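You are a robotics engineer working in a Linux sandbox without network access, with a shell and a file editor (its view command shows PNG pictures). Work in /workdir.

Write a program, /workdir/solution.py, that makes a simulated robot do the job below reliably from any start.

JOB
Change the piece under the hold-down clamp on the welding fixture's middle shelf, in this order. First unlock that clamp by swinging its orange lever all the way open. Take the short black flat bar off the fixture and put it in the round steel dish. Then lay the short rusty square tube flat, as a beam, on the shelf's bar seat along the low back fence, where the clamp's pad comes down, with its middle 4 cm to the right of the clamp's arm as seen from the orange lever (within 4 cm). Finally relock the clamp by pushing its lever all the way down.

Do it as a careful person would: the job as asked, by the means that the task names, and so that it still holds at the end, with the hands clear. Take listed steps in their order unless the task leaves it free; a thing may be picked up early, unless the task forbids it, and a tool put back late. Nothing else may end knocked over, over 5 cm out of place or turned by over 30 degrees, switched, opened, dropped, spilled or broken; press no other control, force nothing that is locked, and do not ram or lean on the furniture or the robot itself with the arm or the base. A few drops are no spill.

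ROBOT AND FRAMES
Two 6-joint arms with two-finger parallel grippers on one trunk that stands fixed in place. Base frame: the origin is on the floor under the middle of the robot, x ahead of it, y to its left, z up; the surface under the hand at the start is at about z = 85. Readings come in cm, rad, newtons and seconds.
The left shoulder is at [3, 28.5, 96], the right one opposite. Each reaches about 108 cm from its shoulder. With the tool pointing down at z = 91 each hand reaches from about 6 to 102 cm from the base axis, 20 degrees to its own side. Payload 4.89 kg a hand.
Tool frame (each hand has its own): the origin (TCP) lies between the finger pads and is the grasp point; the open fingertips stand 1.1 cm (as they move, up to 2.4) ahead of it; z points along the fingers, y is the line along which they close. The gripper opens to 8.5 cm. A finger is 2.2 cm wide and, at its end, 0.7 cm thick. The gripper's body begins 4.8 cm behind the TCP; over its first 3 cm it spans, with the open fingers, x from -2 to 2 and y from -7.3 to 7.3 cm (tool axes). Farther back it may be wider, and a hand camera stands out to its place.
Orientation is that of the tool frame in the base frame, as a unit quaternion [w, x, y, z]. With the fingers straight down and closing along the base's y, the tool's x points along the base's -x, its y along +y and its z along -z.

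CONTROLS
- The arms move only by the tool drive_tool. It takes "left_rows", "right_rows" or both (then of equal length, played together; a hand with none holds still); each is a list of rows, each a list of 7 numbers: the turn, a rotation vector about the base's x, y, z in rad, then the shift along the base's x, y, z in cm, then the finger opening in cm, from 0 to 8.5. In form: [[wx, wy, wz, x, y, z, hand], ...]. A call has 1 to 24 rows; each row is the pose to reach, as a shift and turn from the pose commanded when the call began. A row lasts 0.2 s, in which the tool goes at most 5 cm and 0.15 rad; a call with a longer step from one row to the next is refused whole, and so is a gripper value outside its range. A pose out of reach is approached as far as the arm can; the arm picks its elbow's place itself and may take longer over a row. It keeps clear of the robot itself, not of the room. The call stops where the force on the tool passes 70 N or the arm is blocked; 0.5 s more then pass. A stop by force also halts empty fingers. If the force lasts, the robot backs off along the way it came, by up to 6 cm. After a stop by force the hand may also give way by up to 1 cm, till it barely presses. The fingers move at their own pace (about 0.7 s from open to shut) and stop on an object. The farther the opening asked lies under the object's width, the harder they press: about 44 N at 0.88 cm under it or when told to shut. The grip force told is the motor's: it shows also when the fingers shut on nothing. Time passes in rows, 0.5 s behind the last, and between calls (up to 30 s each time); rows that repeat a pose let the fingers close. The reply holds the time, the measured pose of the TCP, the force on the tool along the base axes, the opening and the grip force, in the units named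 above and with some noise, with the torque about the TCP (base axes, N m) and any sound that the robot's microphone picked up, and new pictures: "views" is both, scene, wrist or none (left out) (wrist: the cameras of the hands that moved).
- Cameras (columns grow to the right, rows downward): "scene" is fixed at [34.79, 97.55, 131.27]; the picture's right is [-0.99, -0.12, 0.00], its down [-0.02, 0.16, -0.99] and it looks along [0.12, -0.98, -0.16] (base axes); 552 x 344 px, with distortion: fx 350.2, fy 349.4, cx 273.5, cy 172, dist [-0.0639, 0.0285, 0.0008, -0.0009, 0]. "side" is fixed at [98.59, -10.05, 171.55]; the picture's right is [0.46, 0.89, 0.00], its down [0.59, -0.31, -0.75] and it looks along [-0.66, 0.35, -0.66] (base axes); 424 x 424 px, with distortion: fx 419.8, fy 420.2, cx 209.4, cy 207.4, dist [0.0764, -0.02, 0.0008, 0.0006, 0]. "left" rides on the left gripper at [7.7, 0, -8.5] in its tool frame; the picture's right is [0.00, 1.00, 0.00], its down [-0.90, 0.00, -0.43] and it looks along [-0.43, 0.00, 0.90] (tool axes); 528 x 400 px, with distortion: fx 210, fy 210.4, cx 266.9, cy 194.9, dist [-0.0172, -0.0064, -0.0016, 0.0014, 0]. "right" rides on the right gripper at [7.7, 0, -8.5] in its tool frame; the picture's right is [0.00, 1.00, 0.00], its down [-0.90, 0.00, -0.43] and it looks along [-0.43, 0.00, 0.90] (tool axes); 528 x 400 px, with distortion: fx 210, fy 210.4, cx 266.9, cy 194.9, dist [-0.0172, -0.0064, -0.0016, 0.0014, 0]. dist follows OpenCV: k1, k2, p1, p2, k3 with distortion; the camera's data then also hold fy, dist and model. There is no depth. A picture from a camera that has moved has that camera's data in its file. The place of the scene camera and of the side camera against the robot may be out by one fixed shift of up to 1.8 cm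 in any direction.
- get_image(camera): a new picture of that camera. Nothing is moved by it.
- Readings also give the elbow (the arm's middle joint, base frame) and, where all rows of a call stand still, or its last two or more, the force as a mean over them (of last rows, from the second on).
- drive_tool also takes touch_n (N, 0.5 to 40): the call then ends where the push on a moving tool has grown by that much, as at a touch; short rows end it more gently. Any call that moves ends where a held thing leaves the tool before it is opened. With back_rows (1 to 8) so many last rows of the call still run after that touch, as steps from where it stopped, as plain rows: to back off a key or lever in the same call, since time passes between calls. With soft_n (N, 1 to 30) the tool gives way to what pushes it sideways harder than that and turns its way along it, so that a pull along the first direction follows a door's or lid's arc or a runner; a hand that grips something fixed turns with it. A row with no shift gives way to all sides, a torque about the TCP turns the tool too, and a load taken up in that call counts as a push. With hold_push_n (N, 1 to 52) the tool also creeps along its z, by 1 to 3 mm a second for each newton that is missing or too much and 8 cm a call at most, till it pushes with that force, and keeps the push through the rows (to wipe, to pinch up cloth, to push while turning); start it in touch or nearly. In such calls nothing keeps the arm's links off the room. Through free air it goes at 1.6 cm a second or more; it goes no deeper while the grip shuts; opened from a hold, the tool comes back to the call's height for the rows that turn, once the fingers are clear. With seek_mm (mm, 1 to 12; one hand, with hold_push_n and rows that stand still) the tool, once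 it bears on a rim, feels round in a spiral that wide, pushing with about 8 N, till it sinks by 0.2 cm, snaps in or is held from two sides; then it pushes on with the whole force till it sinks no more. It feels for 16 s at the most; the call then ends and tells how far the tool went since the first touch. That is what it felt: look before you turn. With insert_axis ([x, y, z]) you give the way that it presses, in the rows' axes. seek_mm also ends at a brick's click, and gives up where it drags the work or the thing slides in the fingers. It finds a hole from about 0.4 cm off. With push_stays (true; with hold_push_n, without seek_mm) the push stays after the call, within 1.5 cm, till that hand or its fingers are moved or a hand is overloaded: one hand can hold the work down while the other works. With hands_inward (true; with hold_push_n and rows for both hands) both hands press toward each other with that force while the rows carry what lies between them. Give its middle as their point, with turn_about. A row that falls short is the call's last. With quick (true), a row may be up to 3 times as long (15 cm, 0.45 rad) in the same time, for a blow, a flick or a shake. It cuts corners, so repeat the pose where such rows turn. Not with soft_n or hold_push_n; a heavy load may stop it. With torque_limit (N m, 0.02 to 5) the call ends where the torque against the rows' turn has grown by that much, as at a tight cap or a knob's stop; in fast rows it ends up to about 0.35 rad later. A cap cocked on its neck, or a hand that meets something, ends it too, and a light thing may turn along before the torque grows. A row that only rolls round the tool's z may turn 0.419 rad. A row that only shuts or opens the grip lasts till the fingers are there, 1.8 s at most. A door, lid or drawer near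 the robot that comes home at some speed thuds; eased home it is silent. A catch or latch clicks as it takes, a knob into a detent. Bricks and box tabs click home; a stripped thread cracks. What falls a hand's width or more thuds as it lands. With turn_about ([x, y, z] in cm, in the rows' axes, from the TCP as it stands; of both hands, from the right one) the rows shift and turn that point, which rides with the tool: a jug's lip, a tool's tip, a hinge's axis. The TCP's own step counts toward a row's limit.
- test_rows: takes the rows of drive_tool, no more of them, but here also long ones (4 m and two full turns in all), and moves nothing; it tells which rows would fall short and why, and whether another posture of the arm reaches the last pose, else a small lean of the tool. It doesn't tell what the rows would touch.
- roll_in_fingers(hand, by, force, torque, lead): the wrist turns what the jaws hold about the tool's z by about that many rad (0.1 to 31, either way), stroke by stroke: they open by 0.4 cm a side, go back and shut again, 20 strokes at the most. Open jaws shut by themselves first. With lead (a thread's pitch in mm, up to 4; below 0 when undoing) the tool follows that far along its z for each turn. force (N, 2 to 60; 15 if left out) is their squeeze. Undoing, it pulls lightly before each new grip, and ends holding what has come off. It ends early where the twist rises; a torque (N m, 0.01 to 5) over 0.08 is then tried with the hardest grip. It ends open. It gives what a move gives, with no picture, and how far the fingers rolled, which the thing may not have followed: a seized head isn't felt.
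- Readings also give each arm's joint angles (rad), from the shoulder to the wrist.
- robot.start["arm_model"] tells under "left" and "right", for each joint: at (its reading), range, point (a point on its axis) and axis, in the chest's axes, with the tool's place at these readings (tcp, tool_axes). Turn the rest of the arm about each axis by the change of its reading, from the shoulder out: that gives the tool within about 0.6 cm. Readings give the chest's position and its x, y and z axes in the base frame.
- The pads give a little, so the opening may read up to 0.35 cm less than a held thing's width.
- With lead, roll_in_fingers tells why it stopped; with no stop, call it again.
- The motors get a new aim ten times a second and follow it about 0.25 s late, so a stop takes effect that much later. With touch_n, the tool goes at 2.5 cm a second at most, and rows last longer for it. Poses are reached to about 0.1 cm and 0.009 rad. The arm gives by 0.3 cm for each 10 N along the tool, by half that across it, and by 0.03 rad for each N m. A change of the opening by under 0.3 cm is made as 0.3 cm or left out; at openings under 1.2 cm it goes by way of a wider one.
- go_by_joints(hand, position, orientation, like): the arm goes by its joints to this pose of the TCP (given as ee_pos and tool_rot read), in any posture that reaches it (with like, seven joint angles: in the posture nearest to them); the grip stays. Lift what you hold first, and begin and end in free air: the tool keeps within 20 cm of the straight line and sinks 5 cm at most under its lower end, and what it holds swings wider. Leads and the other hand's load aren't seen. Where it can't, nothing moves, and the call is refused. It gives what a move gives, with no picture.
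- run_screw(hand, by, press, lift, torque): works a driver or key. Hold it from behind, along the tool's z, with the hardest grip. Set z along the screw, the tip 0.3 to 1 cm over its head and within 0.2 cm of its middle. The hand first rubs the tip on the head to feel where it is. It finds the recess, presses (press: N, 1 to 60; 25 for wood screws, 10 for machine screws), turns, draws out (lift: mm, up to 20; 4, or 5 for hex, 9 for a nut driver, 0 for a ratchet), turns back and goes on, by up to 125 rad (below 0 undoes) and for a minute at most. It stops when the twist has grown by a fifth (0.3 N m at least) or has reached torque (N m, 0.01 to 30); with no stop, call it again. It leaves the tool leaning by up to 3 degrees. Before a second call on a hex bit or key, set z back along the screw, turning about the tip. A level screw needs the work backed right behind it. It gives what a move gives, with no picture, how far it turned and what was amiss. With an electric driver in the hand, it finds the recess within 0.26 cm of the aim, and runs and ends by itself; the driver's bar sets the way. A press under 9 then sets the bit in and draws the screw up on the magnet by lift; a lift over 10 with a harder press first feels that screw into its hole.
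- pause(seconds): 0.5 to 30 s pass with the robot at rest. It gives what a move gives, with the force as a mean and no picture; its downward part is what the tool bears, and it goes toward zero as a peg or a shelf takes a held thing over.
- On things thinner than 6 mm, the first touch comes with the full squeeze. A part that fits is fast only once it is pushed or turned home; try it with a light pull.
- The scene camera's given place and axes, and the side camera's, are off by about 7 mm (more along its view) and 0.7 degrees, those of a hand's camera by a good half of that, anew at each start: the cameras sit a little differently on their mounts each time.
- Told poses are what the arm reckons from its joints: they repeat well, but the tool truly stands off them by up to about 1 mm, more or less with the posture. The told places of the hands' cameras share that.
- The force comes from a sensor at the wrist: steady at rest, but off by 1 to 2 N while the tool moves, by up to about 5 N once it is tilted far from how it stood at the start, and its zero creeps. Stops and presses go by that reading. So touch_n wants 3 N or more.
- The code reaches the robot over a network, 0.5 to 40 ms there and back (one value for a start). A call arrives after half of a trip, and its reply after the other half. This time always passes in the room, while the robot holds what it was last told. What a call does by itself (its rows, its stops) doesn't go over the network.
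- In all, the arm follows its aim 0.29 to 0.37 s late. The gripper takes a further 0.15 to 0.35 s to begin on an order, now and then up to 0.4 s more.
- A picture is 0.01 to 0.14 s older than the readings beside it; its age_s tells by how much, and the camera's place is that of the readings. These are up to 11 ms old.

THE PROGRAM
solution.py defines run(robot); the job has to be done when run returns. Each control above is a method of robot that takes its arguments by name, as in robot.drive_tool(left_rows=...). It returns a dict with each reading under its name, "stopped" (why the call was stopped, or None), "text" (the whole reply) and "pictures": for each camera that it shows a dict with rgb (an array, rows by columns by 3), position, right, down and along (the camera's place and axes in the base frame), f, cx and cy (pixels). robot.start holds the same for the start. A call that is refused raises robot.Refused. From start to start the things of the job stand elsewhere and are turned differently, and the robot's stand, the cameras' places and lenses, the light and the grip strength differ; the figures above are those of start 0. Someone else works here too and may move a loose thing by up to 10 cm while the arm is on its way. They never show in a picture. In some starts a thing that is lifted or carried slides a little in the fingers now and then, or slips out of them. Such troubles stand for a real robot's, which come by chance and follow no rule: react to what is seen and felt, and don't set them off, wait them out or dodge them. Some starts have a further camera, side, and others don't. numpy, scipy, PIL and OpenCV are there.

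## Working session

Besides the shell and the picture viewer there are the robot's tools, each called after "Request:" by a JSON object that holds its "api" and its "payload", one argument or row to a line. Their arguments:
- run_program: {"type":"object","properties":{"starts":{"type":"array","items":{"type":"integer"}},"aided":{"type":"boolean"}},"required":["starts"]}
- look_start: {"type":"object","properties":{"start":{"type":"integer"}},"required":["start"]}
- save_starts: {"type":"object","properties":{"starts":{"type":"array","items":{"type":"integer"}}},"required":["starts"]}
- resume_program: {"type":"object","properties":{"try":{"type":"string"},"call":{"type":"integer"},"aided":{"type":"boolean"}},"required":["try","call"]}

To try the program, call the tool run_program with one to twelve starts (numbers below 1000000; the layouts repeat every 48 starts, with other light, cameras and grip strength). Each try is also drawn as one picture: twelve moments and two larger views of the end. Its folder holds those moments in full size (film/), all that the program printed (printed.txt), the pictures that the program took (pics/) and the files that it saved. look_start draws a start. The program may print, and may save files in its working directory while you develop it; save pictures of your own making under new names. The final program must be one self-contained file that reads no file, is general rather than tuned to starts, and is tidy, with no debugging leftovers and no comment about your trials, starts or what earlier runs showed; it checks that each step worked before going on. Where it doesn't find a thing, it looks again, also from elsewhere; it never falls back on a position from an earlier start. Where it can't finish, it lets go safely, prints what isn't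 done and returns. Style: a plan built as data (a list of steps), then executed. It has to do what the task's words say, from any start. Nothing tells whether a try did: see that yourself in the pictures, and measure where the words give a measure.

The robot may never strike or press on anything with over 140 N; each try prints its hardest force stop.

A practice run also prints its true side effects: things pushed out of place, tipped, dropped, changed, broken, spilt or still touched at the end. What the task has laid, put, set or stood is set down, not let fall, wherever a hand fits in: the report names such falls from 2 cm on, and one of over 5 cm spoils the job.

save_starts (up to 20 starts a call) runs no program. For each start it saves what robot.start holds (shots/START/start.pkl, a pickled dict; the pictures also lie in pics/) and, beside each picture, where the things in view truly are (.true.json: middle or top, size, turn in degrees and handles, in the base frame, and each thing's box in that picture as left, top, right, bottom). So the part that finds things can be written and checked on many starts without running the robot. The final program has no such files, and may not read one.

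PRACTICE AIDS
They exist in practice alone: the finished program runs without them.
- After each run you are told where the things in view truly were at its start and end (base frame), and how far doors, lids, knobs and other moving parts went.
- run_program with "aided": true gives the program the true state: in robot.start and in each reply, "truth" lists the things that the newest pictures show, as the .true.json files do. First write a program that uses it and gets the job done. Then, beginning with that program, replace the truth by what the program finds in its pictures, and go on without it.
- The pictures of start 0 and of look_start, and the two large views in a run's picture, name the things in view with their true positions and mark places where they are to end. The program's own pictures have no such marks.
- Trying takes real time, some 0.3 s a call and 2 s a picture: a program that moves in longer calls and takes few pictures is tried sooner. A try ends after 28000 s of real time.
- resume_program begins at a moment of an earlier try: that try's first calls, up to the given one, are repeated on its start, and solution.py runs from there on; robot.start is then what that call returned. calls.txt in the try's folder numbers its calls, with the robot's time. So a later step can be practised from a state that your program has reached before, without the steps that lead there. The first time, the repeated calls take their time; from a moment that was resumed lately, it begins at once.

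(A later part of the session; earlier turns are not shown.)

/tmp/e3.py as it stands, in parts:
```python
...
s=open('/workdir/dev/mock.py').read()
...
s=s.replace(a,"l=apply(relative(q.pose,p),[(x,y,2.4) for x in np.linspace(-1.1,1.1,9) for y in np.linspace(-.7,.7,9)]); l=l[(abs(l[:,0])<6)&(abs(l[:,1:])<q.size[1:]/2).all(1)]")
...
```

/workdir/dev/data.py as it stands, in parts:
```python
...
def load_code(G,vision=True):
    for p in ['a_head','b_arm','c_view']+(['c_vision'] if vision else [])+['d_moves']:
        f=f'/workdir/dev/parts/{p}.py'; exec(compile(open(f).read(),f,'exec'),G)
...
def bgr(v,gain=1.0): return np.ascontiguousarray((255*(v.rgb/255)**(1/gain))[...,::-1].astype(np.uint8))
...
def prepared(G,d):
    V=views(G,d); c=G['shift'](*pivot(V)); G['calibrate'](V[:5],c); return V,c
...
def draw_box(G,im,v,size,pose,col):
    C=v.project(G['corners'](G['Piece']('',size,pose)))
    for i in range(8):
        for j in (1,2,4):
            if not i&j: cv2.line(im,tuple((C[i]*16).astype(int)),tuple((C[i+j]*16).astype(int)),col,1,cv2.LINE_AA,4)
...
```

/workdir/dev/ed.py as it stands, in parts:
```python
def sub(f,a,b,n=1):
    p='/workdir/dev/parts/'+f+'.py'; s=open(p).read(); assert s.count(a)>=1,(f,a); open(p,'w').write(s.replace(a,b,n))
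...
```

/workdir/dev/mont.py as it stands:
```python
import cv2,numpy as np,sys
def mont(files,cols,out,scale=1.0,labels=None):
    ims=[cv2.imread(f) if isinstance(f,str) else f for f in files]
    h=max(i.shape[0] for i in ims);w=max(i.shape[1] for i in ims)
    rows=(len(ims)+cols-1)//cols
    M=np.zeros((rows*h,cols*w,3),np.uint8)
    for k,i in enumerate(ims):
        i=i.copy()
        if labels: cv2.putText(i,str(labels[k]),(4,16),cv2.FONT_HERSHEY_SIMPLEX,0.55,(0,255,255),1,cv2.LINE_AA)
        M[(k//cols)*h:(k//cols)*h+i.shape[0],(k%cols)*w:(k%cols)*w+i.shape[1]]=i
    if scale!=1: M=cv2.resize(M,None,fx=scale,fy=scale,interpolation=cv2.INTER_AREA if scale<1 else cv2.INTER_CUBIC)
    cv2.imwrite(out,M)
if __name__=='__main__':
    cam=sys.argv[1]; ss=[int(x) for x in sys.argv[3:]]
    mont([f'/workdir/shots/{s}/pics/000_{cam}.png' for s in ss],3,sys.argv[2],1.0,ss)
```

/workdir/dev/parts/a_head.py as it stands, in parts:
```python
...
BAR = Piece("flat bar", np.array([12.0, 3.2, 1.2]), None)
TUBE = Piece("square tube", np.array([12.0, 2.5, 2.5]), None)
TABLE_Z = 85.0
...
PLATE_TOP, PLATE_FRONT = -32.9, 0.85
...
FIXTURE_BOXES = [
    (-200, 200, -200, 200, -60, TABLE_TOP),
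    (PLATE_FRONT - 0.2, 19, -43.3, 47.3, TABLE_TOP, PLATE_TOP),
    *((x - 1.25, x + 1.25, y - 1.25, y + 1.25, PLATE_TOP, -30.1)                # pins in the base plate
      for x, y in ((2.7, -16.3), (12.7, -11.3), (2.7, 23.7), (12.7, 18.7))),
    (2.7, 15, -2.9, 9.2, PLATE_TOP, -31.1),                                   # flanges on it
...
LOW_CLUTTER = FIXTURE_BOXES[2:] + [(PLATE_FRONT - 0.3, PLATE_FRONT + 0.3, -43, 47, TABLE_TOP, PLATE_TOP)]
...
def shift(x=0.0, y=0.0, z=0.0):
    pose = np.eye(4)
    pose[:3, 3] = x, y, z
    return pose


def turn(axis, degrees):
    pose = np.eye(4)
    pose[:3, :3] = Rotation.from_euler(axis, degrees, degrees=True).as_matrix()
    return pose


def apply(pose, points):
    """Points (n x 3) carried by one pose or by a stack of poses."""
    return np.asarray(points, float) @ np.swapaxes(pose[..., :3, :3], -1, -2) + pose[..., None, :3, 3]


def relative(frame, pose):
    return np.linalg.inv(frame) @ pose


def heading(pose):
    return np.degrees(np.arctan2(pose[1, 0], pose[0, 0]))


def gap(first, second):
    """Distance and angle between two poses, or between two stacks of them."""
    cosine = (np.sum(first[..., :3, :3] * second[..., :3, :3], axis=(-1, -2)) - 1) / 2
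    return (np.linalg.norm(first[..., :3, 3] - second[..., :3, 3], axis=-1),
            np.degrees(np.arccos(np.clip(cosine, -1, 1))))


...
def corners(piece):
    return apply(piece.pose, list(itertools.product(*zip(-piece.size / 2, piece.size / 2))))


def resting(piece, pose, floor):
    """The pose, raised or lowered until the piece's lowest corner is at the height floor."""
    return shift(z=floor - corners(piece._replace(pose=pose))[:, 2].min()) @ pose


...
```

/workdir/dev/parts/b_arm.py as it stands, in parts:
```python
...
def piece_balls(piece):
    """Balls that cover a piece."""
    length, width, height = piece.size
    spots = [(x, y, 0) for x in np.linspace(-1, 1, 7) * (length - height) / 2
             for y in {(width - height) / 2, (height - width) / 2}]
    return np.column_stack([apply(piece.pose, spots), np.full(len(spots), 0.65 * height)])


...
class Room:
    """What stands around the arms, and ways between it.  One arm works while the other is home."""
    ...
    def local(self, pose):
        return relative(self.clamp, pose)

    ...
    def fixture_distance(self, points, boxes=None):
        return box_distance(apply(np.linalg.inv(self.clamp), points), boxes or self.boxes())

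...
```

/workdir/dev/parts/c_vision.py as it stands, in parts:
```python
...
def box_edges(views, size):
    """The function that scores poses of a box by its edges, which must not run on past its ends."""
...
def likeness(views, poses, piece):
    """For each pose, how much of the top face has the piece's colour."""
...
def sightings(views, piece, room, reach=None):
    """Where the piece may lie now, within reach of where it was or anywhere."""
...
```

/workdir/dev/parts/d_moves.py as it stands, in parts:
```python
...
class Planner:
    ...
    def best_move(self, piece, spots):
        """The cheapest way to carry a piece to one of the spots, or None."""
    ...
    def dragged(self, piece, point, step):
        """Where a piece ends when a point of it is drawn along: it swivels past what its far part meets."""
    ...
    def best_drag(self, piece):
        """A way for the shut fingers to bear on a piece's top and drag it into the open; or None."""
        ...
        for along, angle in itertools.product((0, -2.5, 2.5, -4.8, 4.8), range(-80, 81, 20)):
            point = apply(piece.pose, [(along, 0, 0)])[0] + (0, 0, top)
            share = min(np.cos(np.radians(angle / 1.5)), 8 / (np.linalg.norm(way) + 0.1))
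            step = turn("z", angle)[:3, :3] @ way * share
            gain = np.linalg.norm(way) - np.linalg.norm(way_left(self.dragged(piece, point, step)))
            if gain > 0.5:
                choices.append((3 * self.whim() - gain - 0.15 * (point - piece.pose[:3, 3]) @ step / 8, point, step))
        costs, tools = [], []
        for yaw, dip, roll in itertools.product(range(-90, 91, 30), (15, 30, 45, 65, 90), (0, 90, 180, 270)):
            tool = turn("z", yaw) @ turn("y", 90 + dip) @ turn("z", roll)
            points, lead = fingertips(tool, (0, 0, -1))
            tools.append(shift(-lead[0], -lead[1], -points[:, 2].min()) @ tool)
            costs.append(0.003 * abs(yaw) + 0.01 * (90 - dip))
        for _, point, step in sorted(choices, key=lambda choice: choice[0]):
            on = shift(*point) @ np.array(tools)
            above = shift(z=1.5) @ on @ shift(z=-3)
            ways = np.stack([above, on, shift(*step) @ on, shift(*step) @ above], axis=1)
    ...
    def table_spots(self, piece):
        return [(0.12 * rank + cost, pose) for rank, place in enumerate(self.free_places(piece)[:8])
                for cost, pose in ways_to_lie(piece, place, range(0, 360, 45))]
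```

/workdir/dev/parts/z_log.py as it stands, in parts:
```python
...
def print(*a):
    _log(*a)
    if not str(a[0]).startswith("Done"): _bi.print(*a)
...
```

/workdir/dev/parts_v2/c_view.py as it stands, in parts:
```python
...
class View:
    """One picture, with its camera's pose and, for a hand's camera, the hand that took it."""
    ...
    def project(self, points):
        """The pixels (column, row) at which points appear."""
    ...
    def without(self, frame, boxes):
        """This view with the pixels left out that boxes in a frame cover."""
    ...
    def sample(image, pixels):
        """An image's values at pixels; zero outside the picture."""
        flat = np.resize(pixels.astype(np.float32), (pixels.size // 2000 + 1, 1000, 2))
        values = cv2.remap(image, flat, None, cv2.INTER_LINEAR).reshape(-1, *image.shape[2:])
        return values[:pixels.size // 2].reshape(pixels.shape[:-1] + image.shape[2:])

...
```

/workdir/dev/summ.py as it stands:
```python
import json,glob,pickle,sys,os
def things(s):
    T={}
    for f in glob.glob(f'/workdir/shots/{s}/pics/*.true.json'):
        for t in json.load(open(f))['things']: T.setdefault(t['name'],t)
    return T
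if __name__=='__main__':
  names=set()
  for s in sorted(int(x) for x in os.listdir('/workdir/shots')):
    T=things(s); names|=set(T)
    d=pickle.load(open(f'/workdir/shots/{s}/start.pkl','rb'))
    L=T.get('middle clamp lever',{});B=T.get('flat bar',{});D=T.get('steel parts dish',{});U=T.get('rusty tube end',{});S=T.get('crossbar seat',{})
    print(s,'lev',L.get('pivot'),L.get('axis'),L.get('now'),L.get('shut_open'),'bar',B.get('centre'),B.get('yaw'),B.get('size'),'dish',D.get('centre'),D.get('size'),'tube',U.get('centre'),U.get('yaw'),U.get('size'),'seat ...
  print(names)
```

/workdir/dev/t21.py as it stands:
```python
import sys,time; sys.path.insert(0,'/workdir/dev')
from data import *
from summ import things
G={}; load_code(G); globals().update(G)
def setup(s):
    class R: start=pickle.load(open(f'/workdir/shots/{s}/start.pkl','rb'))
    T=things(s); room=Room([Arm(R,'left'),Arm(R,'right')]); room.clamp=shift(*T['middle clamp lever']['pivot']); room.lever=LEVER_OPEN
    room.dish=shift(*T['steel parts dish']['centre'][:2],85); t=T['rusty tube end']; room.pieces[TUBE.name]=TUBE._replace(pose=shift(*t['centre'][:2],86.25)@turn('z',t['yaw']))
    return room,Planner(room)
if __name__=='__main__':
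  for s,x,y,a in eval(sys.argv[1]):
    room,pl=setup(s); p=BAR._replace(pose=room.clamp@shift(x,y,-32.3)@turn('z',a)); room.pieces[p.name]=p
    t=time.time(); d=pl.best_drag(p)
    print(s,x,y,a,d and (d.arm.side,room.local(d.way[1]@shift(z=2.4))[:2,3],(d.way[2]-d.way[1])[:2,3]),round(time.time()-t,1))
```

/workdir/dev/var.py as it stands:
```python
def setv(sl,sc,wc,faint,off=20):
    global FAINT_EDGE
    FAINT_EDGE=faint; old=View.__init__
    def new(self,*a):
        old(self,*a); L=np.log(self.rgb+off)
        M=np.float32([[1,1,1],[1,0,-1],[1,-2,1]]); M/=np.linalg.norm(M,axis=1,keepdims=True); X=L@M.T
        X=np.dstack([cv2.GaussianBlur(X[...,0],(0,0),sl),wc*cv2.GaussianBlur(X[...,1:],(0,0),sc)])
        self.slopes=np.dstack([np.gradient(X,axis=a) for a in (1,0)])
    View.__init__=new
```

```bash
cd /workdir && cat dev/t25.py; cat dev/mock.py; cat dev/ed.py; cat dev/parts/z_drop.py; cat dev/drop.sh; cat dev/build.py
```

```text
import sys; sys.path.insert(0,'/workdir/dev')
from t21 import *
from multiprocessing import Pool
def feas(s):
    room,pl=setup(s); out=[f'start {s} {room.clamp[:2,3]}']
    for x,y in ((8.5,-6.6),(8.5,-7.3),(6,-6.6)):
      row=[]
      for a in (60,70,77,83,90,97,105,115):
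        p=BAR._replace(pose=room.clamp@shift(x,y,-6.2)@turn('z',a)); room.pieces[p.name]=p; ok=set()
        H=[(c,make_hold(p,*c)) for c in itertools.product((0,180),(90,270),(3,4,4.5,5,5.5),(0,10,16,23,27,32,38,45,55,65,80))]
        tools=np.array([p.pose@h.grip for c,h in H])
        for arm in room.arms:
            f=pl.room_for(arm,p,tools,(1.2,3.4))
            for i in np.flatnonzero(f>0):
                if pl.can_enter(arm,p,H[i][1],tools[i],3.4): ok.add((arm.side[0],H[i][0][3]))
        row.append(f"{a}:"+','.join(f'{k}{l}' for k,l in sorted(ok)))
      out.append(f'  {x},{y} '+'  '.join(row))
    return '\n'.join(out)
with Pool(2) as p:
    for r in p.imap(feas,[5,6,18,3]): print(r)
"""Kinematic stand-in for the robot: tests planning and routing offline."""
import pickle,sys,time,os,io,contextlib,subprocess
import numpy as np
sys.path.insert(0,'/workdir/dev')
from summ import things
SRC=''.join(open(f'/workdir/dev/parts/{p}.py').read() for p in ['a_head','b_arm','c_view','d_moves','e_eyes','f_job','z_log','z_oracle'])
SRC=SRC.replace('_pk.dump(','(lambda *a:0)(').replace('open(f"view_{_N[0]:03d}.pkl", "wb")','0').replace('"log.txt"','_LOGF')
def trial(s,seed=None,kind=None):
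    G={'_LOGF':f'/tmp/mock_{s}_{seed}.txt'}
    if os.path.exists(G['_LOGF']): os.remove(G['_LOGF'])
    exec(compile(SRC,'mocksrc','exec'),G); globals().update({k:G[k] for k in 'shift turn apply relative heading gap corners resting BAR TUBE Rotation Linkage box_distance piece_balls ball_distance'.split()})
    rng=np.random.default_rng([s,seed or 0])
    class M:
        class Refused(Exception): pass
        def __init__(m):
            m.start=pickle.load(open(f'/workdir/shots/{s}/start.pkl','rb')); T=things(s)
            m.C=shift(*T['middle clamp lever']['pivot']); m.lever=0.; m.dish=np.array(T['steel parts dish']['centre'],float); t=T['rusty tube end']
            m.P={'flat bar':BAR._replace(pose=m.C@shift(9.1,-3.8,-6.2)@turn('z',90)),'rusty tube end':TUBE._replace(pose=shift(*t['centre'][:2],86.25)@turn('z',t['yaw']))}
            m.pose={};m.w={};m.held={};m.clock=0;m.ev=[];m.L={k:Linkage(m.start,k) for k in('left','right')}
            for k in m.L:
                w,x,y,z=m.start[k+'_tool_rot']; p=shift(*m.start[k+'_ee_pos']); p[:3,:3]=Rotation.from_quat([x,y,z,w]).as_matrix(); m.pose[k]=p; m.w[k]=8.5; m.held[k]=None
            m.todo=kind; m.slip_at=rng.uniform(0,1)
        def loc(m,p): return relative(m.C,p)
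        def support(m,p):
            l=m.loc(p.pose)[:3,3]
            if l[2]>-9 and -5.5<l[0]<15 and -8.4<l[1]<6.2: return 112.3
            if np.hypot(*(p.pose[:2,3]-m.dish[:2]))<2: return 86.8
            return 86.2 if 1<l[0]<20 and -44<l[1]<48 else 85.
        def settle(m,n):
            p=m.P[n]; q=p._replace(pose=shift(*p.pose[:3,3])@turn('z',heading(p.pose))); m.P[n]=q._replace(pose=resting(q,q.pose,m.support(q)))
        def scatter(m,n):
            q=m.P[n]
            for _ in range(200):
                m.P[n]=q._replace(pose=shift(*rng.normal(0,2.5,2))@shift(*q.pose[:3,3])@turn('z',heading(q.pose)+rng.normal(0,35))); m.settle(n)
                b=piece_balls(m.P[n]); l=apply(np.linalg.inv(m.C),b[:,:3])
                if (box_distance(l,G['FIXTURE_BOXES'][2:]+G['OPEN_CLAMP_BOXES'])>b[:,3]*.75).all() and l[:,0].mean()>-28 and (np.hypot(*(b[:,:2]-m.dish[:2]).T).min()>8.3 or b[0,2]>100): return
        def free(m,p,n):
            l=apply(np.linalg.inv(m.C),corners(p))
            if m.loc(p.pose)[2,3]>-9: return l[:,0].min()>3.4 and l[:,0].max()<11.85 and -7<l[:,1].mean()<5
            b=piece_balls(p)
            return l[:,0].max()<-0.5 and l[:,0].min()>-29 and np.hypot(*(b[:,:2]-m.dish[:2]).T).min()>9.2 and all(ball_distance(b[:,:3],piece_balls(o)).min()>2 for k,o in m.P.items() if k!=n)
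        def nudge(m,what):
            for _ in range(300):
                a=rng.uniform(0,7); d=shift(*rng.uniform(3,10)*np.array([np.cos(a),np.sin(a)]))
                if what=='dish':
                    c=m.dish+d[:3,3]; l=c-m.C[:3,3]
                    if -23<l[0]<-7.7 and l[1]>-50 and np.hypot(*(piece_balls(m.P['rusty tube end'])[:,:2]-c[:2]).T).min()>9.2: m.dish=c; m.ev.append(f'dish->{np.round(l[:2])}'); return
                else:
                    p=m.P[what]; q=p._replace(pose=d@p.pose@turn('z',rng.uniform(-25,25)*(what!='flat bar' or .3)))
                    if m.free(q,what): m.P[what]=q; m.ev.append(f'{what}->{np.round(m.loc(q.pose)[:2,3],1)} {heading(q.pose):.0f}'); return
        def reply(m,stop=None):
            r={'stopped':stop,'text':'','clock':m.clock}
            for k,p in m.pose.items():
                x,y,z,w=Rotation.from_matrix(p[:3,:3]).as_quat()
                r.update({k+'_ee_pos':p[:3,3].tolist(),k+'_tool_rot':[w,x,y,z],k+'_ft_force':[0,0,0],k+'_grip_width':m.w[k],k+'_finger_force':0})
            return r
        def get_image(m,camera):
            r={'pictures':{camera:m.start['pictures'][camera]},'truth':[{'name':'middle clamp lever','pivot':m.C[:3,3],'now':m.lever},{'name':'steel parts dish','centre':m.dish}]}
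            for n,p in m.P.items():
                r['truth'].append({'name':n,'centre':p.pose[:3,3],'yaw':heading(p.pose),'tilt':0,'foot_top_z':0})
            return r
        def drive_tool(m,left_rows=None,right_rows=None,touch_n=None):
            k='left' if left_rows else 'right'; rows=np.array(left_rows or right_rows); p0=m.pose[k]; prev=p0
            if len(rows)>24: raise m.Refused('rows')
            for r in rows:
                p=shift(*p0[:3,3]+r[3:6]); p[:3,:3]=Rotation.from_rotvec(r[:3]).as_matrix()@p0[:3,:3]; m.clock+=.2
                d,a=gap(prev,p)
                if d>5 or a>8.6: raise m.Refused(f'step {d} {a}')
                prev=p; back=m.L[k].posture(m.L[k].joints(p[None],-np.inf))[0][0]
                if not gap(back,p)[0]<0.3: m.ev.append('short'); continue
                h=m.held[k]; m.pose[k]=p
                if h=='lever':
                    l=m.loc(p)[:3,3]; a=np.degrees(np.arctan2(l[2],-l[0])+np.arctan2(2.7,10.7)); m.lever=float(np.clip(a,0,58))
                    if touch_n and not -2<a<60: return m.reply('touch')
                elif h:
                    n,rel=h; q=m.P[n]._replace(pose=p@rel); m.P[n]=q; c=corners(q)
                    if touch_n and (c[:,2].min()<m.support(q)-.08 or (m.support(q)>100 and c[:,0].max()>m.C[0,3]+11.9)): return m.reply('touch')
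                    if not touch_n and m.todo=='slip '+n and rng.uniform()<.04 and m.loc(q.pose)[0,3]>-28:
                        m.todo=None; m.held[k]=None; m.w[k]=0; m.scatter(n); m.ev.append(f'slip {np.round(m.loc(m.P[n].pose)[:3,3])}'); return m.reply('left the tool')
                if not h and m.w[k]<.1 and touch_n:
                    on=getattr(m,'on',None)
                    if on and p[2,3]<on[1][2,3]+.1:
                        m.P[on[0]]=m.P[on[0]]._replace(pose=shift(*(p-on[1])[:2,3])@on[2]); continue
                    if on: m.settle(on[0]); m.on=None; continue
                    if touch_n==5:
                        for n,q in m.P.items():
                            l=apply(relative(q.pose,p),[(x,y,2.4) for x in(-1.1,1.1) for y in(-.7,.7)])
                            if (abs(l)<q.size/2).all(1).any(): m.on=(n,p,q.pose); return m.reply('touch')
                        continue
                    for n,q in m.P.items():
                        l=apply(relative(q.pose,p),[(x,y,2.4) for x in np.linspace(-1.1,1.1,9) for y in np.linspace(-.7,.7,9)]); l=l[(abs(l[:,0])<6)&(abs(l[:,1:])<q.size[1:]/2).all(1)]
                        if len(l):
                            x=l[abs(l[:,0]).argmin(),0]
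                            if abs(x)<5: return m.reply('touch')
                            m.P[n]=q._replace(pose=q.pose@shift(x-6*np.sign(x)))
                if m.todo in m.P and not h and m.lever+(m.todo!='flat bar')*(m.loc(m.P['flat bar'].pose)[2,3]>-9)*-99>50 and np.linalg.norm(p[:3,3]-m.P[m.todo].pose[:3,3])<22: m.nudge(m.todo); m.todo=None
                if m.todo=='dish' and h and h!='lever' and np.linalg.norm(p[:3,3]-m.dish)<25: m.nudge('dish'); m.todo=None
            o=rows[-1][6]; p=m.pose[k]
            if o>m.w[k]+.2:
                if m.held[k] and m.held[k]!='lever': m.settle(m.held[k][0])
                m.held[k]=None; m.w[k]=o
            elif o<m.w[k] and not m.held[k]:
                w0=m.w[k]; m.w[k]=o
                if o==0:
                    if np.linalg.norm((m.C@turn('y',m.lever)@shift(-10.5,0,-2.7))[:3,3]-p[:3,3])<1: m.held[k]='lever'; m.w[k]=1.16
                    for n,q in m.P.items():
                        g=np.stack(np.meshgrid(*[np.linspace(-a/2,a/2,int(a*4)) for a in q.size]),-1).reshape(-1,3); l=apply(relative(p,q.pose),g)
                        l=l[(abs(l[:,0])<1.1)&(l[:,2]<2.3)&(l[:,2]>-2)&(abs(l[:,1])<w0/2+.1)]
                        if len(l)>3: m.held[k]=(n,relative(p,q.pose)); m.w[k]=np.ptp(l[:,1])
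            m.clock+=.5
            return m.reply()
    m=M(); t=time.time(); out=io.StringIO()
    with contextlib.redirect_stdout(out): G['run'](m)
    b=m.P['flat bar'].pose[:3,3]; l=m.loc(m.P['rusty tube end'].pose)[:3,3]
    ok=np.hypot(*(b-m.dish)[:2])<1.6 and np.linalg.norm(l-[10.5,-4,-5.55])<1 and m.lever<1 and 'Not done' not in out.getvalue()
    msgs=[x.split(': ',1)[-1] for x in out.getvalue().splitlines()]
    from itertools import groupby
    return f"{'ok  ' if ok else 'FAIL'} {s} {seed} px{m.C[0,3]:.0f},{m.C[1,3]:.0f} {kind} {sorted(set(m.ev))} {[f'{len(list(g))}x {k}' for k,g in groupby(msgs[:-1])]} {msgs[-1]}"
KINDS=['flat bar','rusty tube end','dish','slip flat bar','slip rusty tube end']
def _one(a):
    try: return trial(*a)
    except Exception:
        import traceback; return f'CRASH {a} '+traceback.format_exc()
if __name__=='__main__':
    from multiprocessing import Pool
    kind=sys.argv[1]; seed=int(sys.argv[2]); S=[int(a) for a in sys.argv[3:]] or range(48)
    jobs=[(s,seed,None if kind=='none' else KINDS[(s+seed)%5] if kind=='any' else KINDS[int(kind)]) for s in S]
    with Pool(2) as p:
        for r in p.imap(_one,jobs): print(r,flush=True)
def sub(f,a,b,n=1):
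    p='/workdir/dev/parts/'+f+'.py'; s=open(p).read(); assert s.count(a)>=1,(f,a); open(p,'w').write(s.replace(a,b,n))
def cut(f,a,b,new):
    """replace from the start of a up to (not including) b"""
    p='/workdir/dev/parts/'+f+'.py'; s=open(p).read(); i=s.index(a); j=s.index(b,i+1) if b else len(s); open(p,'w').write(s[:i]+new+s[j:])


# ================= DEV DROP: lets the piece fall once at a chosen point of its carry
_DROP = dict(DROPSPEC)
_play0 = Arm.play
def _play(self, poses, **options):
    if self.load is None or self.load.name not in _DROP or _ROOM[0].clamp is None or self.width < 1: return _play0(self, poses, **options)
    if not isinstance(_DROP[self.load.name], float):
        lo, hi = _DROP[self.load.name]; g = np.random.default_rng(int(abs(self.robot.start["left_ee_pos"][0] * 1e4 + self.robot.start["right_ee_pos"][1] * 1e2)))
        _DROP[self.load.name] = float(g.uniform(lo, hi))
    way = np.cumsum(gap(np.array([self.aim] + list(poses[:-1])), np.array(poses))[0]); left = _DROP[self.load.name]
    if way[-1] < left:
        _DROP[self.load.name] = float(left - way[-1]); return _play0(self, poses, **options)
    k = int(np.argmax(way >= left)); del _DROP[self.load.name]
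    _play0(self, poses[:k + 1]); _log("    INJECT drop of", self.load.name, "at", _loc(self.pose @ self.load.pose))
    self.opening = self.width + 1.5; _play0(self, [self.aim] * 4); self.opening = 0.0; _play0(self, [self.aim] * 5); self.aim = self.pose
    return "the held thing left the tool"
Arm.play = _play
cd /workdir; sed "s/DROPSPEC/$1/" dev/parts/z_drop.py > dev/parts/z_x.py; python dev/build.py check z_x
import sys
mode=sys.argv[1]
P=['a_head','b_arm','c_view']+(['c_vision'] if mode!='oracle' else [])+['d_moves','e_eyes','f_job']
if mode!='final': P+=['z_log']
if mode=='oracle': P+=['z_oracle']
if mode=='check': P+=['z_check']
P+=sys.argv[2:]
s=''.join(open(f'/workdir/dev/parts/{p}.py').read() for p in P)
if mode=='final': s=''.join(l for l in s.splitlines(True) if not l.lstrip().startswith('DEBUG'))
compile(s,'solution.py','exec'); open('/workdir/solution.py','w').write(s); print(len(s.splitlines()),'lines')
```

```bash
cd /workdir && export OMP_NUM_THREADS=1 OPENBLAS_NUM_THREADS=1 && cat > dev/t30.py <<'E'
"""can pieces that fell on the base plate be got back?"""
import sys; sys.path.insert(0,'/workdir/dev')
from t21 import *
from multiprocessing import Pool
def case(k):
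    rng=np.random.default_rng(k); s=int(rng.integers(48)); room,pl=setup(s); P=(BAR,TUBE)[k%3==2]
    if P is TUBE: room.pieces.clear()
    while True:
        x,y,a=rng.uniform(3,19),rng.uniform(-27,-3),rng.uniform(0,180)
        p=P._replace(pose=room.clamp@shift(x,y,PLATE_TOP+P.size[2]/2)@turn('z',a)); b=piece_balls(p)
        if (room.fixture_distance(b[:,:3],FIXTURE_BOXES[2:])>b[:,3]*.8).all(): break
    t=time.time(); res='stuck'; tr=[]
    for n in range(6):
        room.pieces[p.name]=p
        if pl.best_move(p,pl.table_spots(p)[::3]): res='ok'; break
        d=pl.best_drag(p)
        if d is None: res='none'; break
        pt=apply(d.way[1],[(0,0,2.4)])[0]; q=pl.dragged(p,pt,(d.way[2]-d.way[1])[:3,3]); l=room.local(q)
        if apply(np.linalg.inv(room.clamp),corners(p._replace(pose=q)))[:,0].max()<PLATE_FRONT: q=resting(p,q,TABLE_Z)
        p=p._replace(pose=q); tr.append((round(l[0,3]),round(l[1,3]))); pl.doubt+=.15
    return res,f"{res} k{k} s{s} px{room.clamp[0,3]:.0f} {P.name} {x:.0f},{y:.0f},{a:.0f} {tr} {time.time()-t:.0f}s"
if __name__=='__main__':
  with Pool(2) as p:
    R=[]
    for r,txt in p.imap(case,eval(sys.argv[1])):
        R.append(r)
        if r!='ok' or len(sys.argv)>2: print(txt,flush=True)
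    print({k:R.count(k) for k in set(R)})
E
time python dev/t30.py 'range(60)'
```

```text
none k1 s22 px70 flat bar 15,-14,59 [(14, -14)] 6s
none k20 s42 px55 square tube 19,-10,81 [] 10s
none k22 s37 px50 flat bar 18,-18,34 [] 10s
stuck k49 s2 px65 flat bar 19,-15,20 [(13, -14), (13, -14), (13, -14), (13, -14), (13, -14), (13, -14)] 6s
none k57 s3 px85 flat bar 18,-14,116 [] 3s
{'none': 4, 'stuck': 1, 'ok': 55}
real	1m21.535s
user	2m37.162s
sys	0m0.389s
```

```bash
cd /workdir && export OMP_NUM_THREADS=1 OPENBLAS_NUM_THREADS=1 && cp -r dev/parts dev/parts_v3 && cd dev && python - <<'E'
from ed import *
sub('d_moves','itertools.product(range(-90, 91, 30), (15, 30, 45, 65, 90), (0, 90, 180, 270))','itertools.product(range(-90, 91, 15), (15, 22, 30, 45, 65, 90), (0, 90, 180, 270))')
E
cd ..; time python dev/t30.py '[1,20,22,49,57]' v; python dev/t21.py '[(41,16.38,-22,126)]'
```

```text
ok k1 s22 px70 flat bar 15,-14,59 [(9, -17), (7, -18), (7, -18), (0, -21), (-8, -23)] 7s
none k20 s42 px55 square tube 19,-10,81 [(16, -9)] 5s
none k22 s37 px50 flat bar 18,-18,34 [] 21s
ok k49 s2 px65 flat bar 19,-15,20 [(11, -17), (4, -19), (-4, -22)] 3s
none k57 s3 px85 flat bar 18,-14,116 [] 7s
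{'none': 3, 'ok': 2}
41 16.38 -22 126 ('left', array([ 13.94, -18.49]), array([-7.66,  2.23])) 0.7
real	0m27.024s
user	0m41.684s
sys	0m1.307s
```

```bash
cd /workdir && ls -d runs/02*; cat runs/023_start1001/printed.txt; ls runs/023_start1001/pics | grep png | wc -l; grep get_image runs/023_start1001/calls.txt | tr '\n' ';'
```

```text
runs/020_start16
runs/020_start31
runs/020_start38
runs/020_start42
runs/021_start40
runs/022_start13
runs/022_start18
runs/022_start29
runs/022_start3
runs/022_start40
runs/022_start8
runs/023_start1000
runs/023_start1001
runs/023_start1002
runs/023_start1003
runs/023_start1004
runs/023_start1005
runs/024_start1001
Done: find the fixture.
Done: unlock the middle clamp.
Done: put the flat bar in the dish.
Trying to lay the tube on the bar seat: there is no free way for the left arm.
Done: lay the tube on the bar seat.
Done: relock the middle clamp.
Done: see that both pieces are still in place.
Done: take the hands away.
65
1 0.0 s get_image;2 0.1 s get_image;3 0.1 s get_image;4 0.1 s get_image;7 7.5 s get_image;9 10.6 s get_image;11 13.5 s get_image;13 17.4 s get_image;15 22.3 s get_image;17 42.2 s get_image;28 75.3 s get_image;30 78.1 s get_image;32 81.1 s get_image;47 119.8 s get_image;59 152.2 s get_image;63 160.7 s get_image;65 164.3 s get_image;67 169.8 s get_image;69 172.9 s get_image;71 175.7 s get_image;73 186.5 s get_image;75 190.2 s get_image;78 195.4 s get_image;80 200.1 s get_image;83 210.5 s get_image;85 214.1 s get_image;87 218.0 s get_image;89 221.1 s get_image;91 227.4 s get_image;93 231.0 s get_image;97 239.2 s get_image;100 243.9 s get_image;104 251.2 s get_image;106 252.5 s get_image;111 280.8 s get_image;113 284.5 s get_image;115 289.8 s get_image;117 292.9 s get_image;119 295.8 s get_image;121 305.8 s get_image;123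 309.3 s get_image;126 314.6 s get_image;128 319.3 s get_image;131 328.7 s get_image;133 332.2 s get_image;135 336.1 s get_image;137 339.2 s get_image;139 345.8 s get_image;141 349.4 s get_image;144 354.7 s get_image;146 358.1 s get_image;149 363.4 s get_image;152 368.3 s get_image;157 382.8 s get_image;170 414.2 s get_image;183 439.7 s get_image;185 442.6 s get_image;196 476.0 s get_image;198 478.7 s get_image;200 481.9 s get_image;204 489.7 s get_image;
```

View /workdir/runs/023_start1001/film.png

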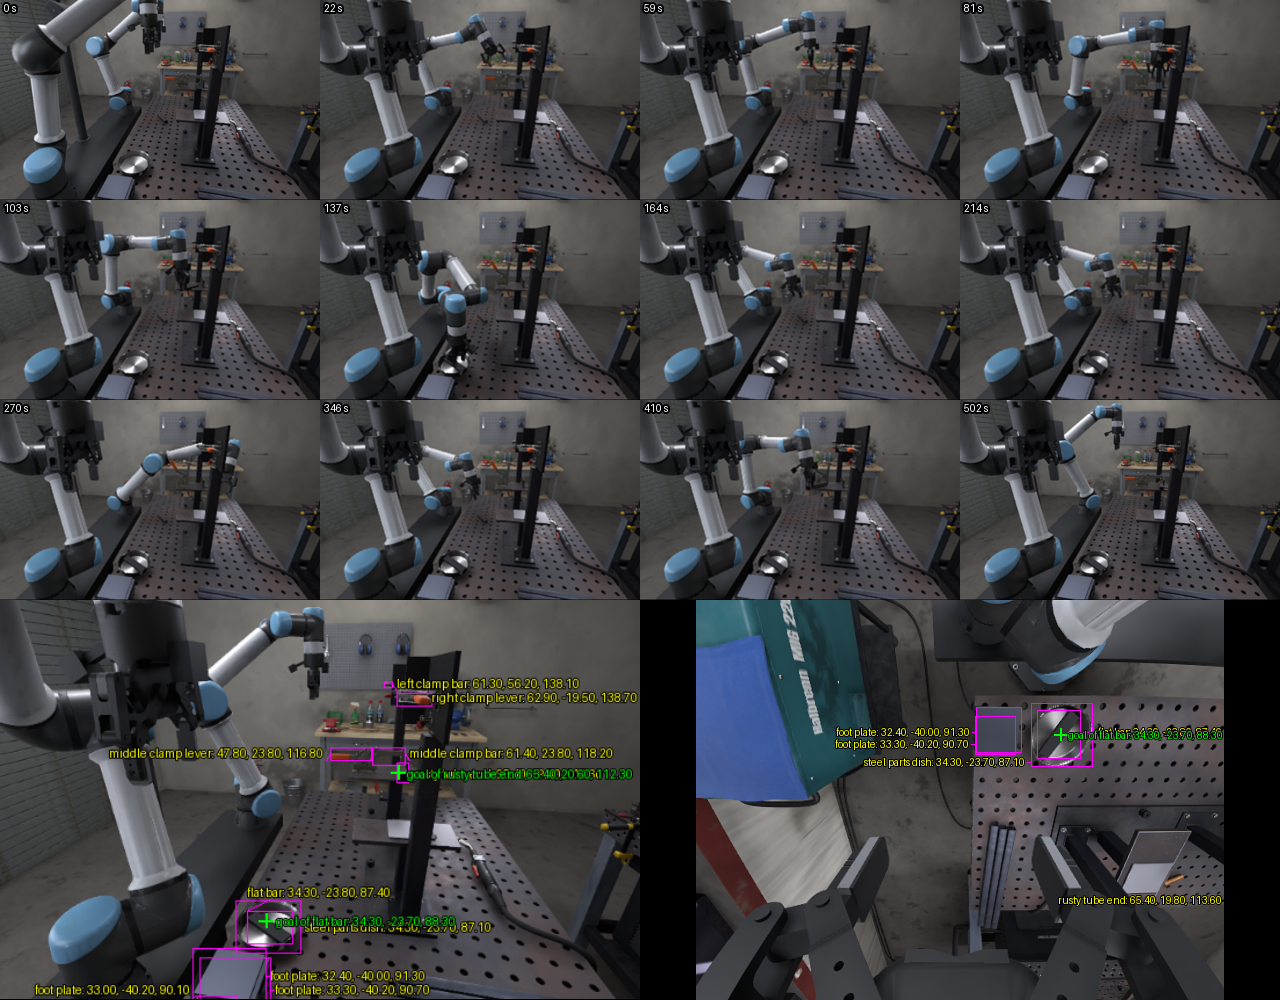

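```bash
cd /workdir && ls runs/023_start1001/pics | head -30; cat runs/023_start1001/pics/$(ls runs/023_start1001/pics | grep json | sed -n 16p); grep -m8 "V " runs/024_start1001/log.txt; cat dev/t24.py
```

```text
000_left.json
000_left.png
000_right.json
000_right.png
000_scene.json
000_scene.png
000_side.json
000_side.png
001_left.json
001_left.png
002_right.json
002_right.png
003_scene.json
003_scene.png
004_side.json
004_side.png
008_left.json
008_left.png
010_left.json
010_left.png
013_left.json
013_left.png
015_left.json
015_left.png
018_left.json
018_left.png
021_left.json
021_left.png
037_left.json
037_left.png
{"position": [58.63, 6.75, 131.89], "right": [-0.964, 0.0049, -0.2659], "down": [-0.1861, 0.7016, 0.6879], "along": [0.1899, 0.7126, -0.6754], "f": 210.0, "cx": 266.9, "cy": 194.9, "fy": 210.4, "dist": [-0.0172, -0.0064, -0.0016, 0.0014, 0], "model": "radial", "age_s": 0.028}  V spot [-0.02 -0.05  0.  ]
  V clamp (array([0.03, 0.08, 0.  ]), np.float64(-0.21)) [0.71 0.55]
  V dish  [-20.68 -47.53 -34.1 ] err [-0.22  0.12] [0.66 0.66 0.66]
  V piece  square tube (array([-14.24,   0.07, -32.85]), 124) err [-0.01 -0.   -0.05 -0.62] [0.41 0.33] true (array([-14.23,   0.07, -32.8 ]), -55.0, 0)
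  V piece BAD flat bar (array([ 8.92, -2.29, -6.2 ]), 87) err [-1.56 -0.16 -0.   -3.38] [0.56 0.48] true (array([ 9.08, -3.85, -6.2 ]), -90.0, 0)
  V lever 0.0 [ 0.9 -0.5] true -0.0
  V lever 58.0 [ 0.92 57.  ] true 57.7
  V piece  flat bar (array([ 8.9, -3.9, -6.2]), 91) err [ 0.06 -0.18 -0.    0.57] [0.44 0.34] true (array([ 9.08, -3.85, -6.2 ]), -90.0, 0)
"""benchmark single close views: python t24.py 'variant code' ..."""
import sys; sys.path.insert(0,'/workdir/dev')
from data import *
from multiprocessing import Pool
N={'flat bar':'flat bar','square tube':'rusty tube end'}
def cases():
    f='/workdir/dev/cases.pkl'
    if os.path.exists(f): return pickle.load(open(f,'rb'))
    G={}; load_code(G); out=[]
    for d in runs('01[789]')+runs('02'):
        V,c=prepared(G,d); seen={}
        for v in V[5:]:
            for n,tn in N.items():
                t=v.truth.get(tn)
                if not t or (v.load and v.load.name==n): continue
                T=true_pose(G,t); dist=G['gap'](T,v.pose)[0]; P=G['BAR' if n=='flat bar' else 'TUBE']
                pix=v.project(G['corners'](P._replace(pose=T))); w=v if T[2,3]>100 else v.without(c,G['LOW_CLUTTER'])
                if dist>34 or np.abs(v.project(T[:3,3])-[264,150]).max()>110 or v.sample(w.clear,pix[None]).mean()<.6 or v.r['lever']==0 and n=='flat bar': continue
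                key=(n,*np.round(T[:3,3]/2))
                seen[key]=seen.get(key,0)+1
                if seen[key]<=2: out.append((d,v.r,v.arm.mount,v.arm.table_tone,c,n,T))
    pickle.dump(out,open(f,'wb')); return out
def job(a):
    var,k=a; G={}; load_code(G); exec(open('/workdir/dev/var.py').read(),G); exec(var,G); out=[]
    for d,r,mount,tone,c,n,T in C[k::2]:
        arm=FakeArm(r['side']); arm.pose=r['tool']; arm.width=r['opening']; arm.mount=mount; arm.table_tone=tone
        v=G['View'](r['pic'],arm); room=G['Room']([]); room.clamp=c; room.dish=G['shift'](*r['known']['steel parts dish']['centre'][:2],85)
        P=G['BAR' if n=='flat bar' else 'TUBE']._replace(pose=T); F=G['sightings']([v],P,room,6)
        E=[perr(G,p,r['truth'][N[n]]) for s,p in F]; ok=[np.abs(e[:2]).max()<.9 and abs(e[3])<7 for e in E]
        tr=[(s,e) for (s,p),e,o in zip(F,E,ok) if o]; fa=[s for (s,p),e,o in zip(F,E,ok) if not o]; far=[s for (s,p),e in zip(F,E) if abs(e[1])>2.5 or abs(e[3])>25]
        out.append((d[-7:],r['call'],n,tr[0][0] if tr else 0,max(fa,default=0),max(far,default=0),tr[0][1] if tr else np.full(4,np.nan),T[2,3]))
    return out
C=cases()
if __name__=='__main__':
  print(len(C))
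  with Pool(2) as p:
    for var in sys.argv[1:]:
        R=sum(p.map(job,[(open(var).read() if var.endswith('.py') else var,k) for k in (0,1)]),[])
        t,f,far=(np.array([r[i] for r in R]) for i in (3,4,5)); E=np.array([r[6] for r in R])
        print(var[:70],'\n  true',np.percentile(t,[0,5,15,50]),'far',np.percentile(far,[50,90,100]),'margin',np.percentile((t-f)/np.median(t),[0,5,15,50]),'err90',np.nanpercentile(np.abs(E),90,axis=0),flush=True)
        print('  worst',[(r[0],r[1],r[2][:4],round(float(r[3]),2),round(float(r[4]),2)) for r in sorted(R,key=lambda r:r[3]-r[4])[:4]])
```

```bash
cd /workdir && export OMP_NUM_THREADS=1 OPENBLAS_NUM_THREADS=1 && cat > dev/t31.py <<'E'
"""replay the tube views of unaided run 023_start1001"""
import sys,json; sys.path.insert(0,'/workdir/dev')
from data import *
G={}; load_code(G); globals().update(G)
V,c=prepared(G,'/workdir/runs/024_start1001'); arm=V[5].arm; v0=V[5]; cam=relative(v0.tool,v0.told)
def load(f):
    pic=json.load(open(f[:-3]+'json')); pic['rgb']=cv2.imread(f)[...,::-1]
    told=View(pic).told; arm.pose=told@np.linalg.inv(cam); arm.width=8.5
    return View(pic,arm)
room=Room([]); room.clamp=c; room.lever=58.
T=c@shift(-14.23,.07,-32.85)@turn('z',125); P=TUBE._replace(pose=T)
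if __name__=='__main__':
  ims=[];lab=[]
  for f in sorted(glob.glob('/workdir/runs/023_start1001/pics/*left.png'))[11:]:
    v=load(f); d=gap(v.pose,T)[0]; px=v.project(T[:3,3])
    if d<50 and np.abs(px-[264,150]).max()<140:
        F=sorted(sightings([v],P,room,10),key=lambda s:-s.score)
        E=box_edges([v.without(c,LOW_CLUTTER)],P.size)(T[None])[0]; L=likeness([v],T[None],P)[0]
        print(f[-12:],round(d),px.round(),'edges',round(E,2),'like',round(L,2),[(round(s,2),room.local(p.pose)[:2,3].round(1).tolist(),round(heading(p.pose))) for s,p in F[:2]], v.sample(v.tone,v.project(apply(T,[(0,0,1.25)]))[None])[0,0]-arm.table_tone)
        if d<36: ims.append(bgr(v,1.4)); lab.append(f[-12:])
  mont(ims[:4],2,'/workdir/dev/m1.png',1.0,lab[:4])
E
python dev/t31.py
```

```text
082_left.png 26 [268. 154.] edges 0.4 like 0.53 [(np.float64(0.33), [-14.4, 0.3], 123), (np.float64(0.33), [-14.4, 0.3], 123)] [-0.39  0.09]
085_left.png 26 [268. 153.] edges 0.38 like 0.54 [(np.float64(0.32), [-14.4, 0.2], 125), (np.float64(0.28), [-14.9, 0.9], 125)] [-0.38  0.09]
087_left.png 42 [272. 174.] edges 0.38 like 0.77 [(np.float64(0.37), [-14.3, 0.2], 123), (np.float64(0.33), [-14.6, 0.6], 124)] [-0.14  0.09]
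089_left.png 43 [341. 170.] edges 0.42 like 0.81 [(np.float64(0.42), [-14.4, 0.0], 126), (np.float64(0.42), [-14.4, 0.0], 126)] [0.01 0.08]
095_left.png 26 [268. 153.] edges 0.4 like 0.55 [(np.float64(0.34), [-14.4, 0.3], 125), (np.float64(0.29), [-15.3, -0.1], 113)] [-0.33  0.09]
097_left.png 26 [268. 153.] edges 0.36 like 0.59 [(np.float64(0.33), [-14.4, 0.2], 125), (np.float64(0.29), [-15.1, 1.2], 125)] [-0.37  0.1 ]
106_left.png 26 [266. 154.] edges 0.4 like 0.58 [(np.float64(0.35), [-14.4, 0.3], 124), (np.float64(0.29), [-14.8, -0.1], 130)] [-0.35  0.09]
109_left.png 26 [265. 154.] edges 0.37 like 0.65 [(np.float64(0.33), [-14.3, 0.2], 125), (np.float64(0.3), [-14.9, 1.0], 125)] [-0.35  0.09]
116_left.png 26 [267. 154.] edges 0.42 like 0.41 [(np.float64(0.29), [-14.5, 0.3], 124), (np.float64(0.24), [-15.5, 1.9], 125)] [-0.45  0.09]
118_left.png 26 [269. 153.] edges 0.39 like 0.63 [(np.float64(0.35), [-14.4, 0.2], 125), (np.float64(0.28), [-15.2, 1.4], 125)] [-0.36  0.09]
138_left.png 26 [266. 155.] edges 0.39 like 0.56 [(np.float64(0.34), [-14.4, 0.3], 124), (np.float64(0.31), [-14.7, 0.1], 119)] [-0.37  0.1 ]
140_left.png 26 [268. 153.] edges 0.38 like 0.52 [(np.float64(0.29), [-14.3, 0.2], 126), (np.float64(0.26), [-15.2, 1.5], 125)] [-0.43  0.09]
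143_left.png 42 [271. 174.] edges 0.38 like 0.7 [(np.float64(0.36), [-14.4, 0.2], 123), (np.float64(0.33), [-14.7, 0.5], 122)] [-0.2   0.08]
145_left.png 43 [341. 170.] edges 0.42 like 0.78 [(np.float64(0.4), [-14.4, -0.2], 125), (np.float64(0.39), [-16.0, -1.9], 128)] [0.03 0.08]
150_left.png 26 [268. 154.] edges 0.4 like 0.58 [(np.float64(0.35), [-14.4, 0.3], 124), (np.float64(0.3), [-14.8, 0.1], 119)] [-0.37  0.09]
152_left.png 26 [266. 154.] edges 0.38 like 0.49 [(np.float64(0.29), [-14.3, 0.2], 125), (np.float64(0.26), [-15.2, 1.5], 125)] [-0.45  0.09]
161_left.png 26 [266. 154.] edges 0.41 like 0.51 [(np.float64(0.32), [-14.4, 0.4], 125), (np.float64(0.26), [-15.3, -0.1], 113)] [-0.4   0.09]
163_left.png 26 [268. 152.] edges 0.37 like 0.58 [(np.float64(0.29), [-14.4, 0.3], 125), (np.float64(0.28), [-15.0, 1.2], 125)] [-0.37  0.08]
170_left.png 26 [267. 155.] edges 0.41 like 0.63 [(np.float64(0.36), [-14.4, 0.3], 124), (np.float64(0.36), [-14.4, 0.3], 124)] [-0.31  0.1 ]
172_left.png 26 [266. 154.] edges 0.4 like 0.54 [(np.float64(0.31), [-14.3, 0.2], 125), (np.float64(0.28), [-14.1, -0.2], 125)] [-0.41  0.1 ]
177_left.png 46 [363.  61.] edges 0.34 like 0.76 [(np.float64(0.37), [-14.3, 0.5], 125), (np.float64(0.32), [-13.9, -0.1], 125)] [-0.18  0.08]
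189_left.png 21 [269. 215.] edges 0.5 like 0.58 [(np.float64(0.45), [-14.2, 0.1], 124), (np.float64(0.36), [-13.8, -0.4], 124)] [-0.4   0.11]
```

View /workdir/dev/m1.png

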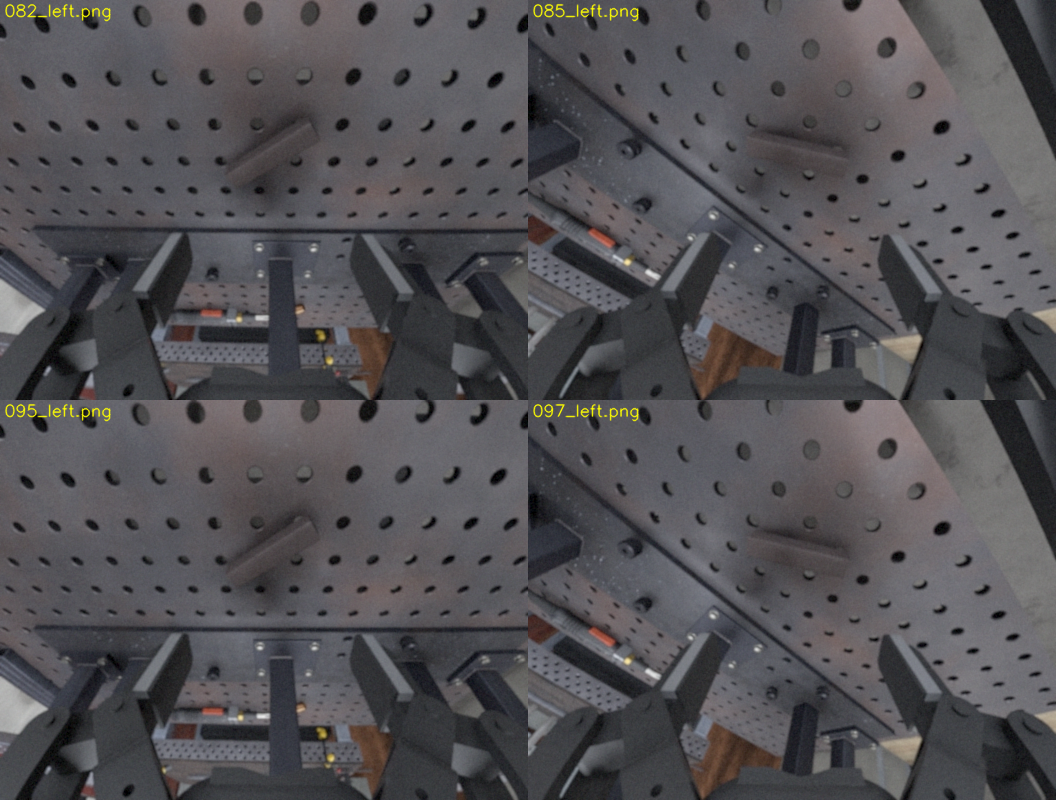

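```bash
cd /workdir && export OMP_NUM_THREADS=1 OPENBLAS_NUM_THREADS=1 && cat > dev/t32.py <<'E'
from t31 import *
ims=[];lab=[]
for f in sorted(glob.glob('/workdir/runs/023_start1001/pics/*left.png'))[15:36]:
    v=load(f); F=sorted(sightings([v],P,room),key=lambda s:-s.score); F=[(s,p) for s,p in F if gap(p.pose,T)[0]>4]
    print(f[-12:],room.local(v.tool)[:3,3].round(),[(float(round(s,2)),room.local(p.pose)[:3,3].round().tolist(),round(heading(p.pose))) for s,p in F[:2]])
    if F and F[0][0]>.3:
        im=bgr(v,1.4); draw_box(G,im,v,P.size,F[0][1].pose,(0,255,0)); ims.append(im); lab.append(f[-12:-9]+f' {F[0][0]:.2f}')
mont(ims[-6:],3,'/workdir/dev/m1.png',1.0,lab[-6:])
E
cd dev; python t32.py
```

```text
087_left.png [-27.   4.  -4.] [(0.28, [-8.0, -3.0, -6.0], 137), (0.28, [-8.0, -7.0, -6.0], 35)]
089_left.png [-20. -14.  -2.] [(0.27, [-1.0, 29.0, -32.0], 91), (0.25, [-1.0, 28.0, -32.0], 90)]
092_left.png [-19. -34.  -2.] [(0.34, [-17.0, -4.0, -33.0], 159), (0.29, [-12.0, -52.0, -33.0], 65)]
095_left.png [-18.   0. -16.] [(0.28, [16.0, -8.0, -32.0], 48), (0.27, [15.0, -8.0, -32.0], 55)]
097_left.png [-18.   1. -16.] [(0.3, [-1.0, 34.0, -33.0], 93), (0.28, [-2.0, 35.0, -33.0], 87)]
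100_left.png [ -8. -10.  12.] [(0.27, [-8.0, 44.0, -33.0], 149), (0.26, [6.0, -6.0, -6.0], 106)]
103_left.png [-4. -7.  8.] [(0.36, [12.0, -12.0, -6.0], 94), (0.29, [12.0, -10.0, -6.0], 91)]
106_left.png [-18.   0. -16.] [(0.28, [-2.0, 34.0, -33.0], 85), (0.27, [13.0, -7.0, -32.0], 53)]
109_left.png [-19.   1. -16.] [(0.29, [-2.0, 34.0, -33.0], 84), (0.27, [16.0, -8.0, -32.0], 58)]
111_left.png [-15. -13. -17.] [(0.32, [12.0, -7.0, -6.0], 7), (0.31, [15.0, -8.0, -32.0], 41)]
113_left.png [-15.  12. -17.] [(0.31, [16.0, -8.0, -32.0], 4), (0.31, [16.0, -8.0, -32.0], 10)]
116_left.png [-18.   0. -16.] [(0.27, [13.0, -7.0, -32.0], 54), (0.27, [13.0, -7.0, -32.0], 54)]
118_left.png [-18.   1. -16.] [(0.29, [-2.0, 34.0, -33.0], 83), (0.26, [-6.0, 19.0, -33.0], 121)]
122_left.png [ 9. -7.  9.] [(0.32, [-20.0, 3.0, -33.0], 91), (0.32, [-20.0, 1.0, -33.0], 92)]
126_left.png [13. -7.  9.] [(0.42, [-13.0, 44.0, -33.0], 105), (0.4, [-13.0, 47.0, -33.0], 104)]
130_left.png [ 22.  -5. -10.] [(0.22, [-0.0, -40.0, -33.0], 91), (0.22, [-3.0, -37.0, -33.0], 106)]
132_left.png [ 22.  -5. -10.] [(0.23, [-3.0, -43.0, -33.0], 88), (0.23, [-3.0, -42.0, -33.0], 89)]
138_left.png [-18.   0. -16.] [(0.26, [14.0, -7.0, -32.0], 70), (0.26, [-5.0, 18.0, -33.0], 127)]
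140_left.png [-18.   1. -16.] [(0.3, [16.0, -8.0, -32.0], 63), (0.29, [-2.0, 34.0, -33.0], 82)]
143_left.png [-28.   4.  -4.] [(0.31, [-8.0, -3.0, -6.0], 141), (0.28, [-8.0, -7.0, -6.0], 33)]
145_left.png [-20. -14.  -2.] [(0.32, [-12.0, -53.0, -33.0], 71), (0.27, [-1.0, 30.0, -32.0], 91)]
```

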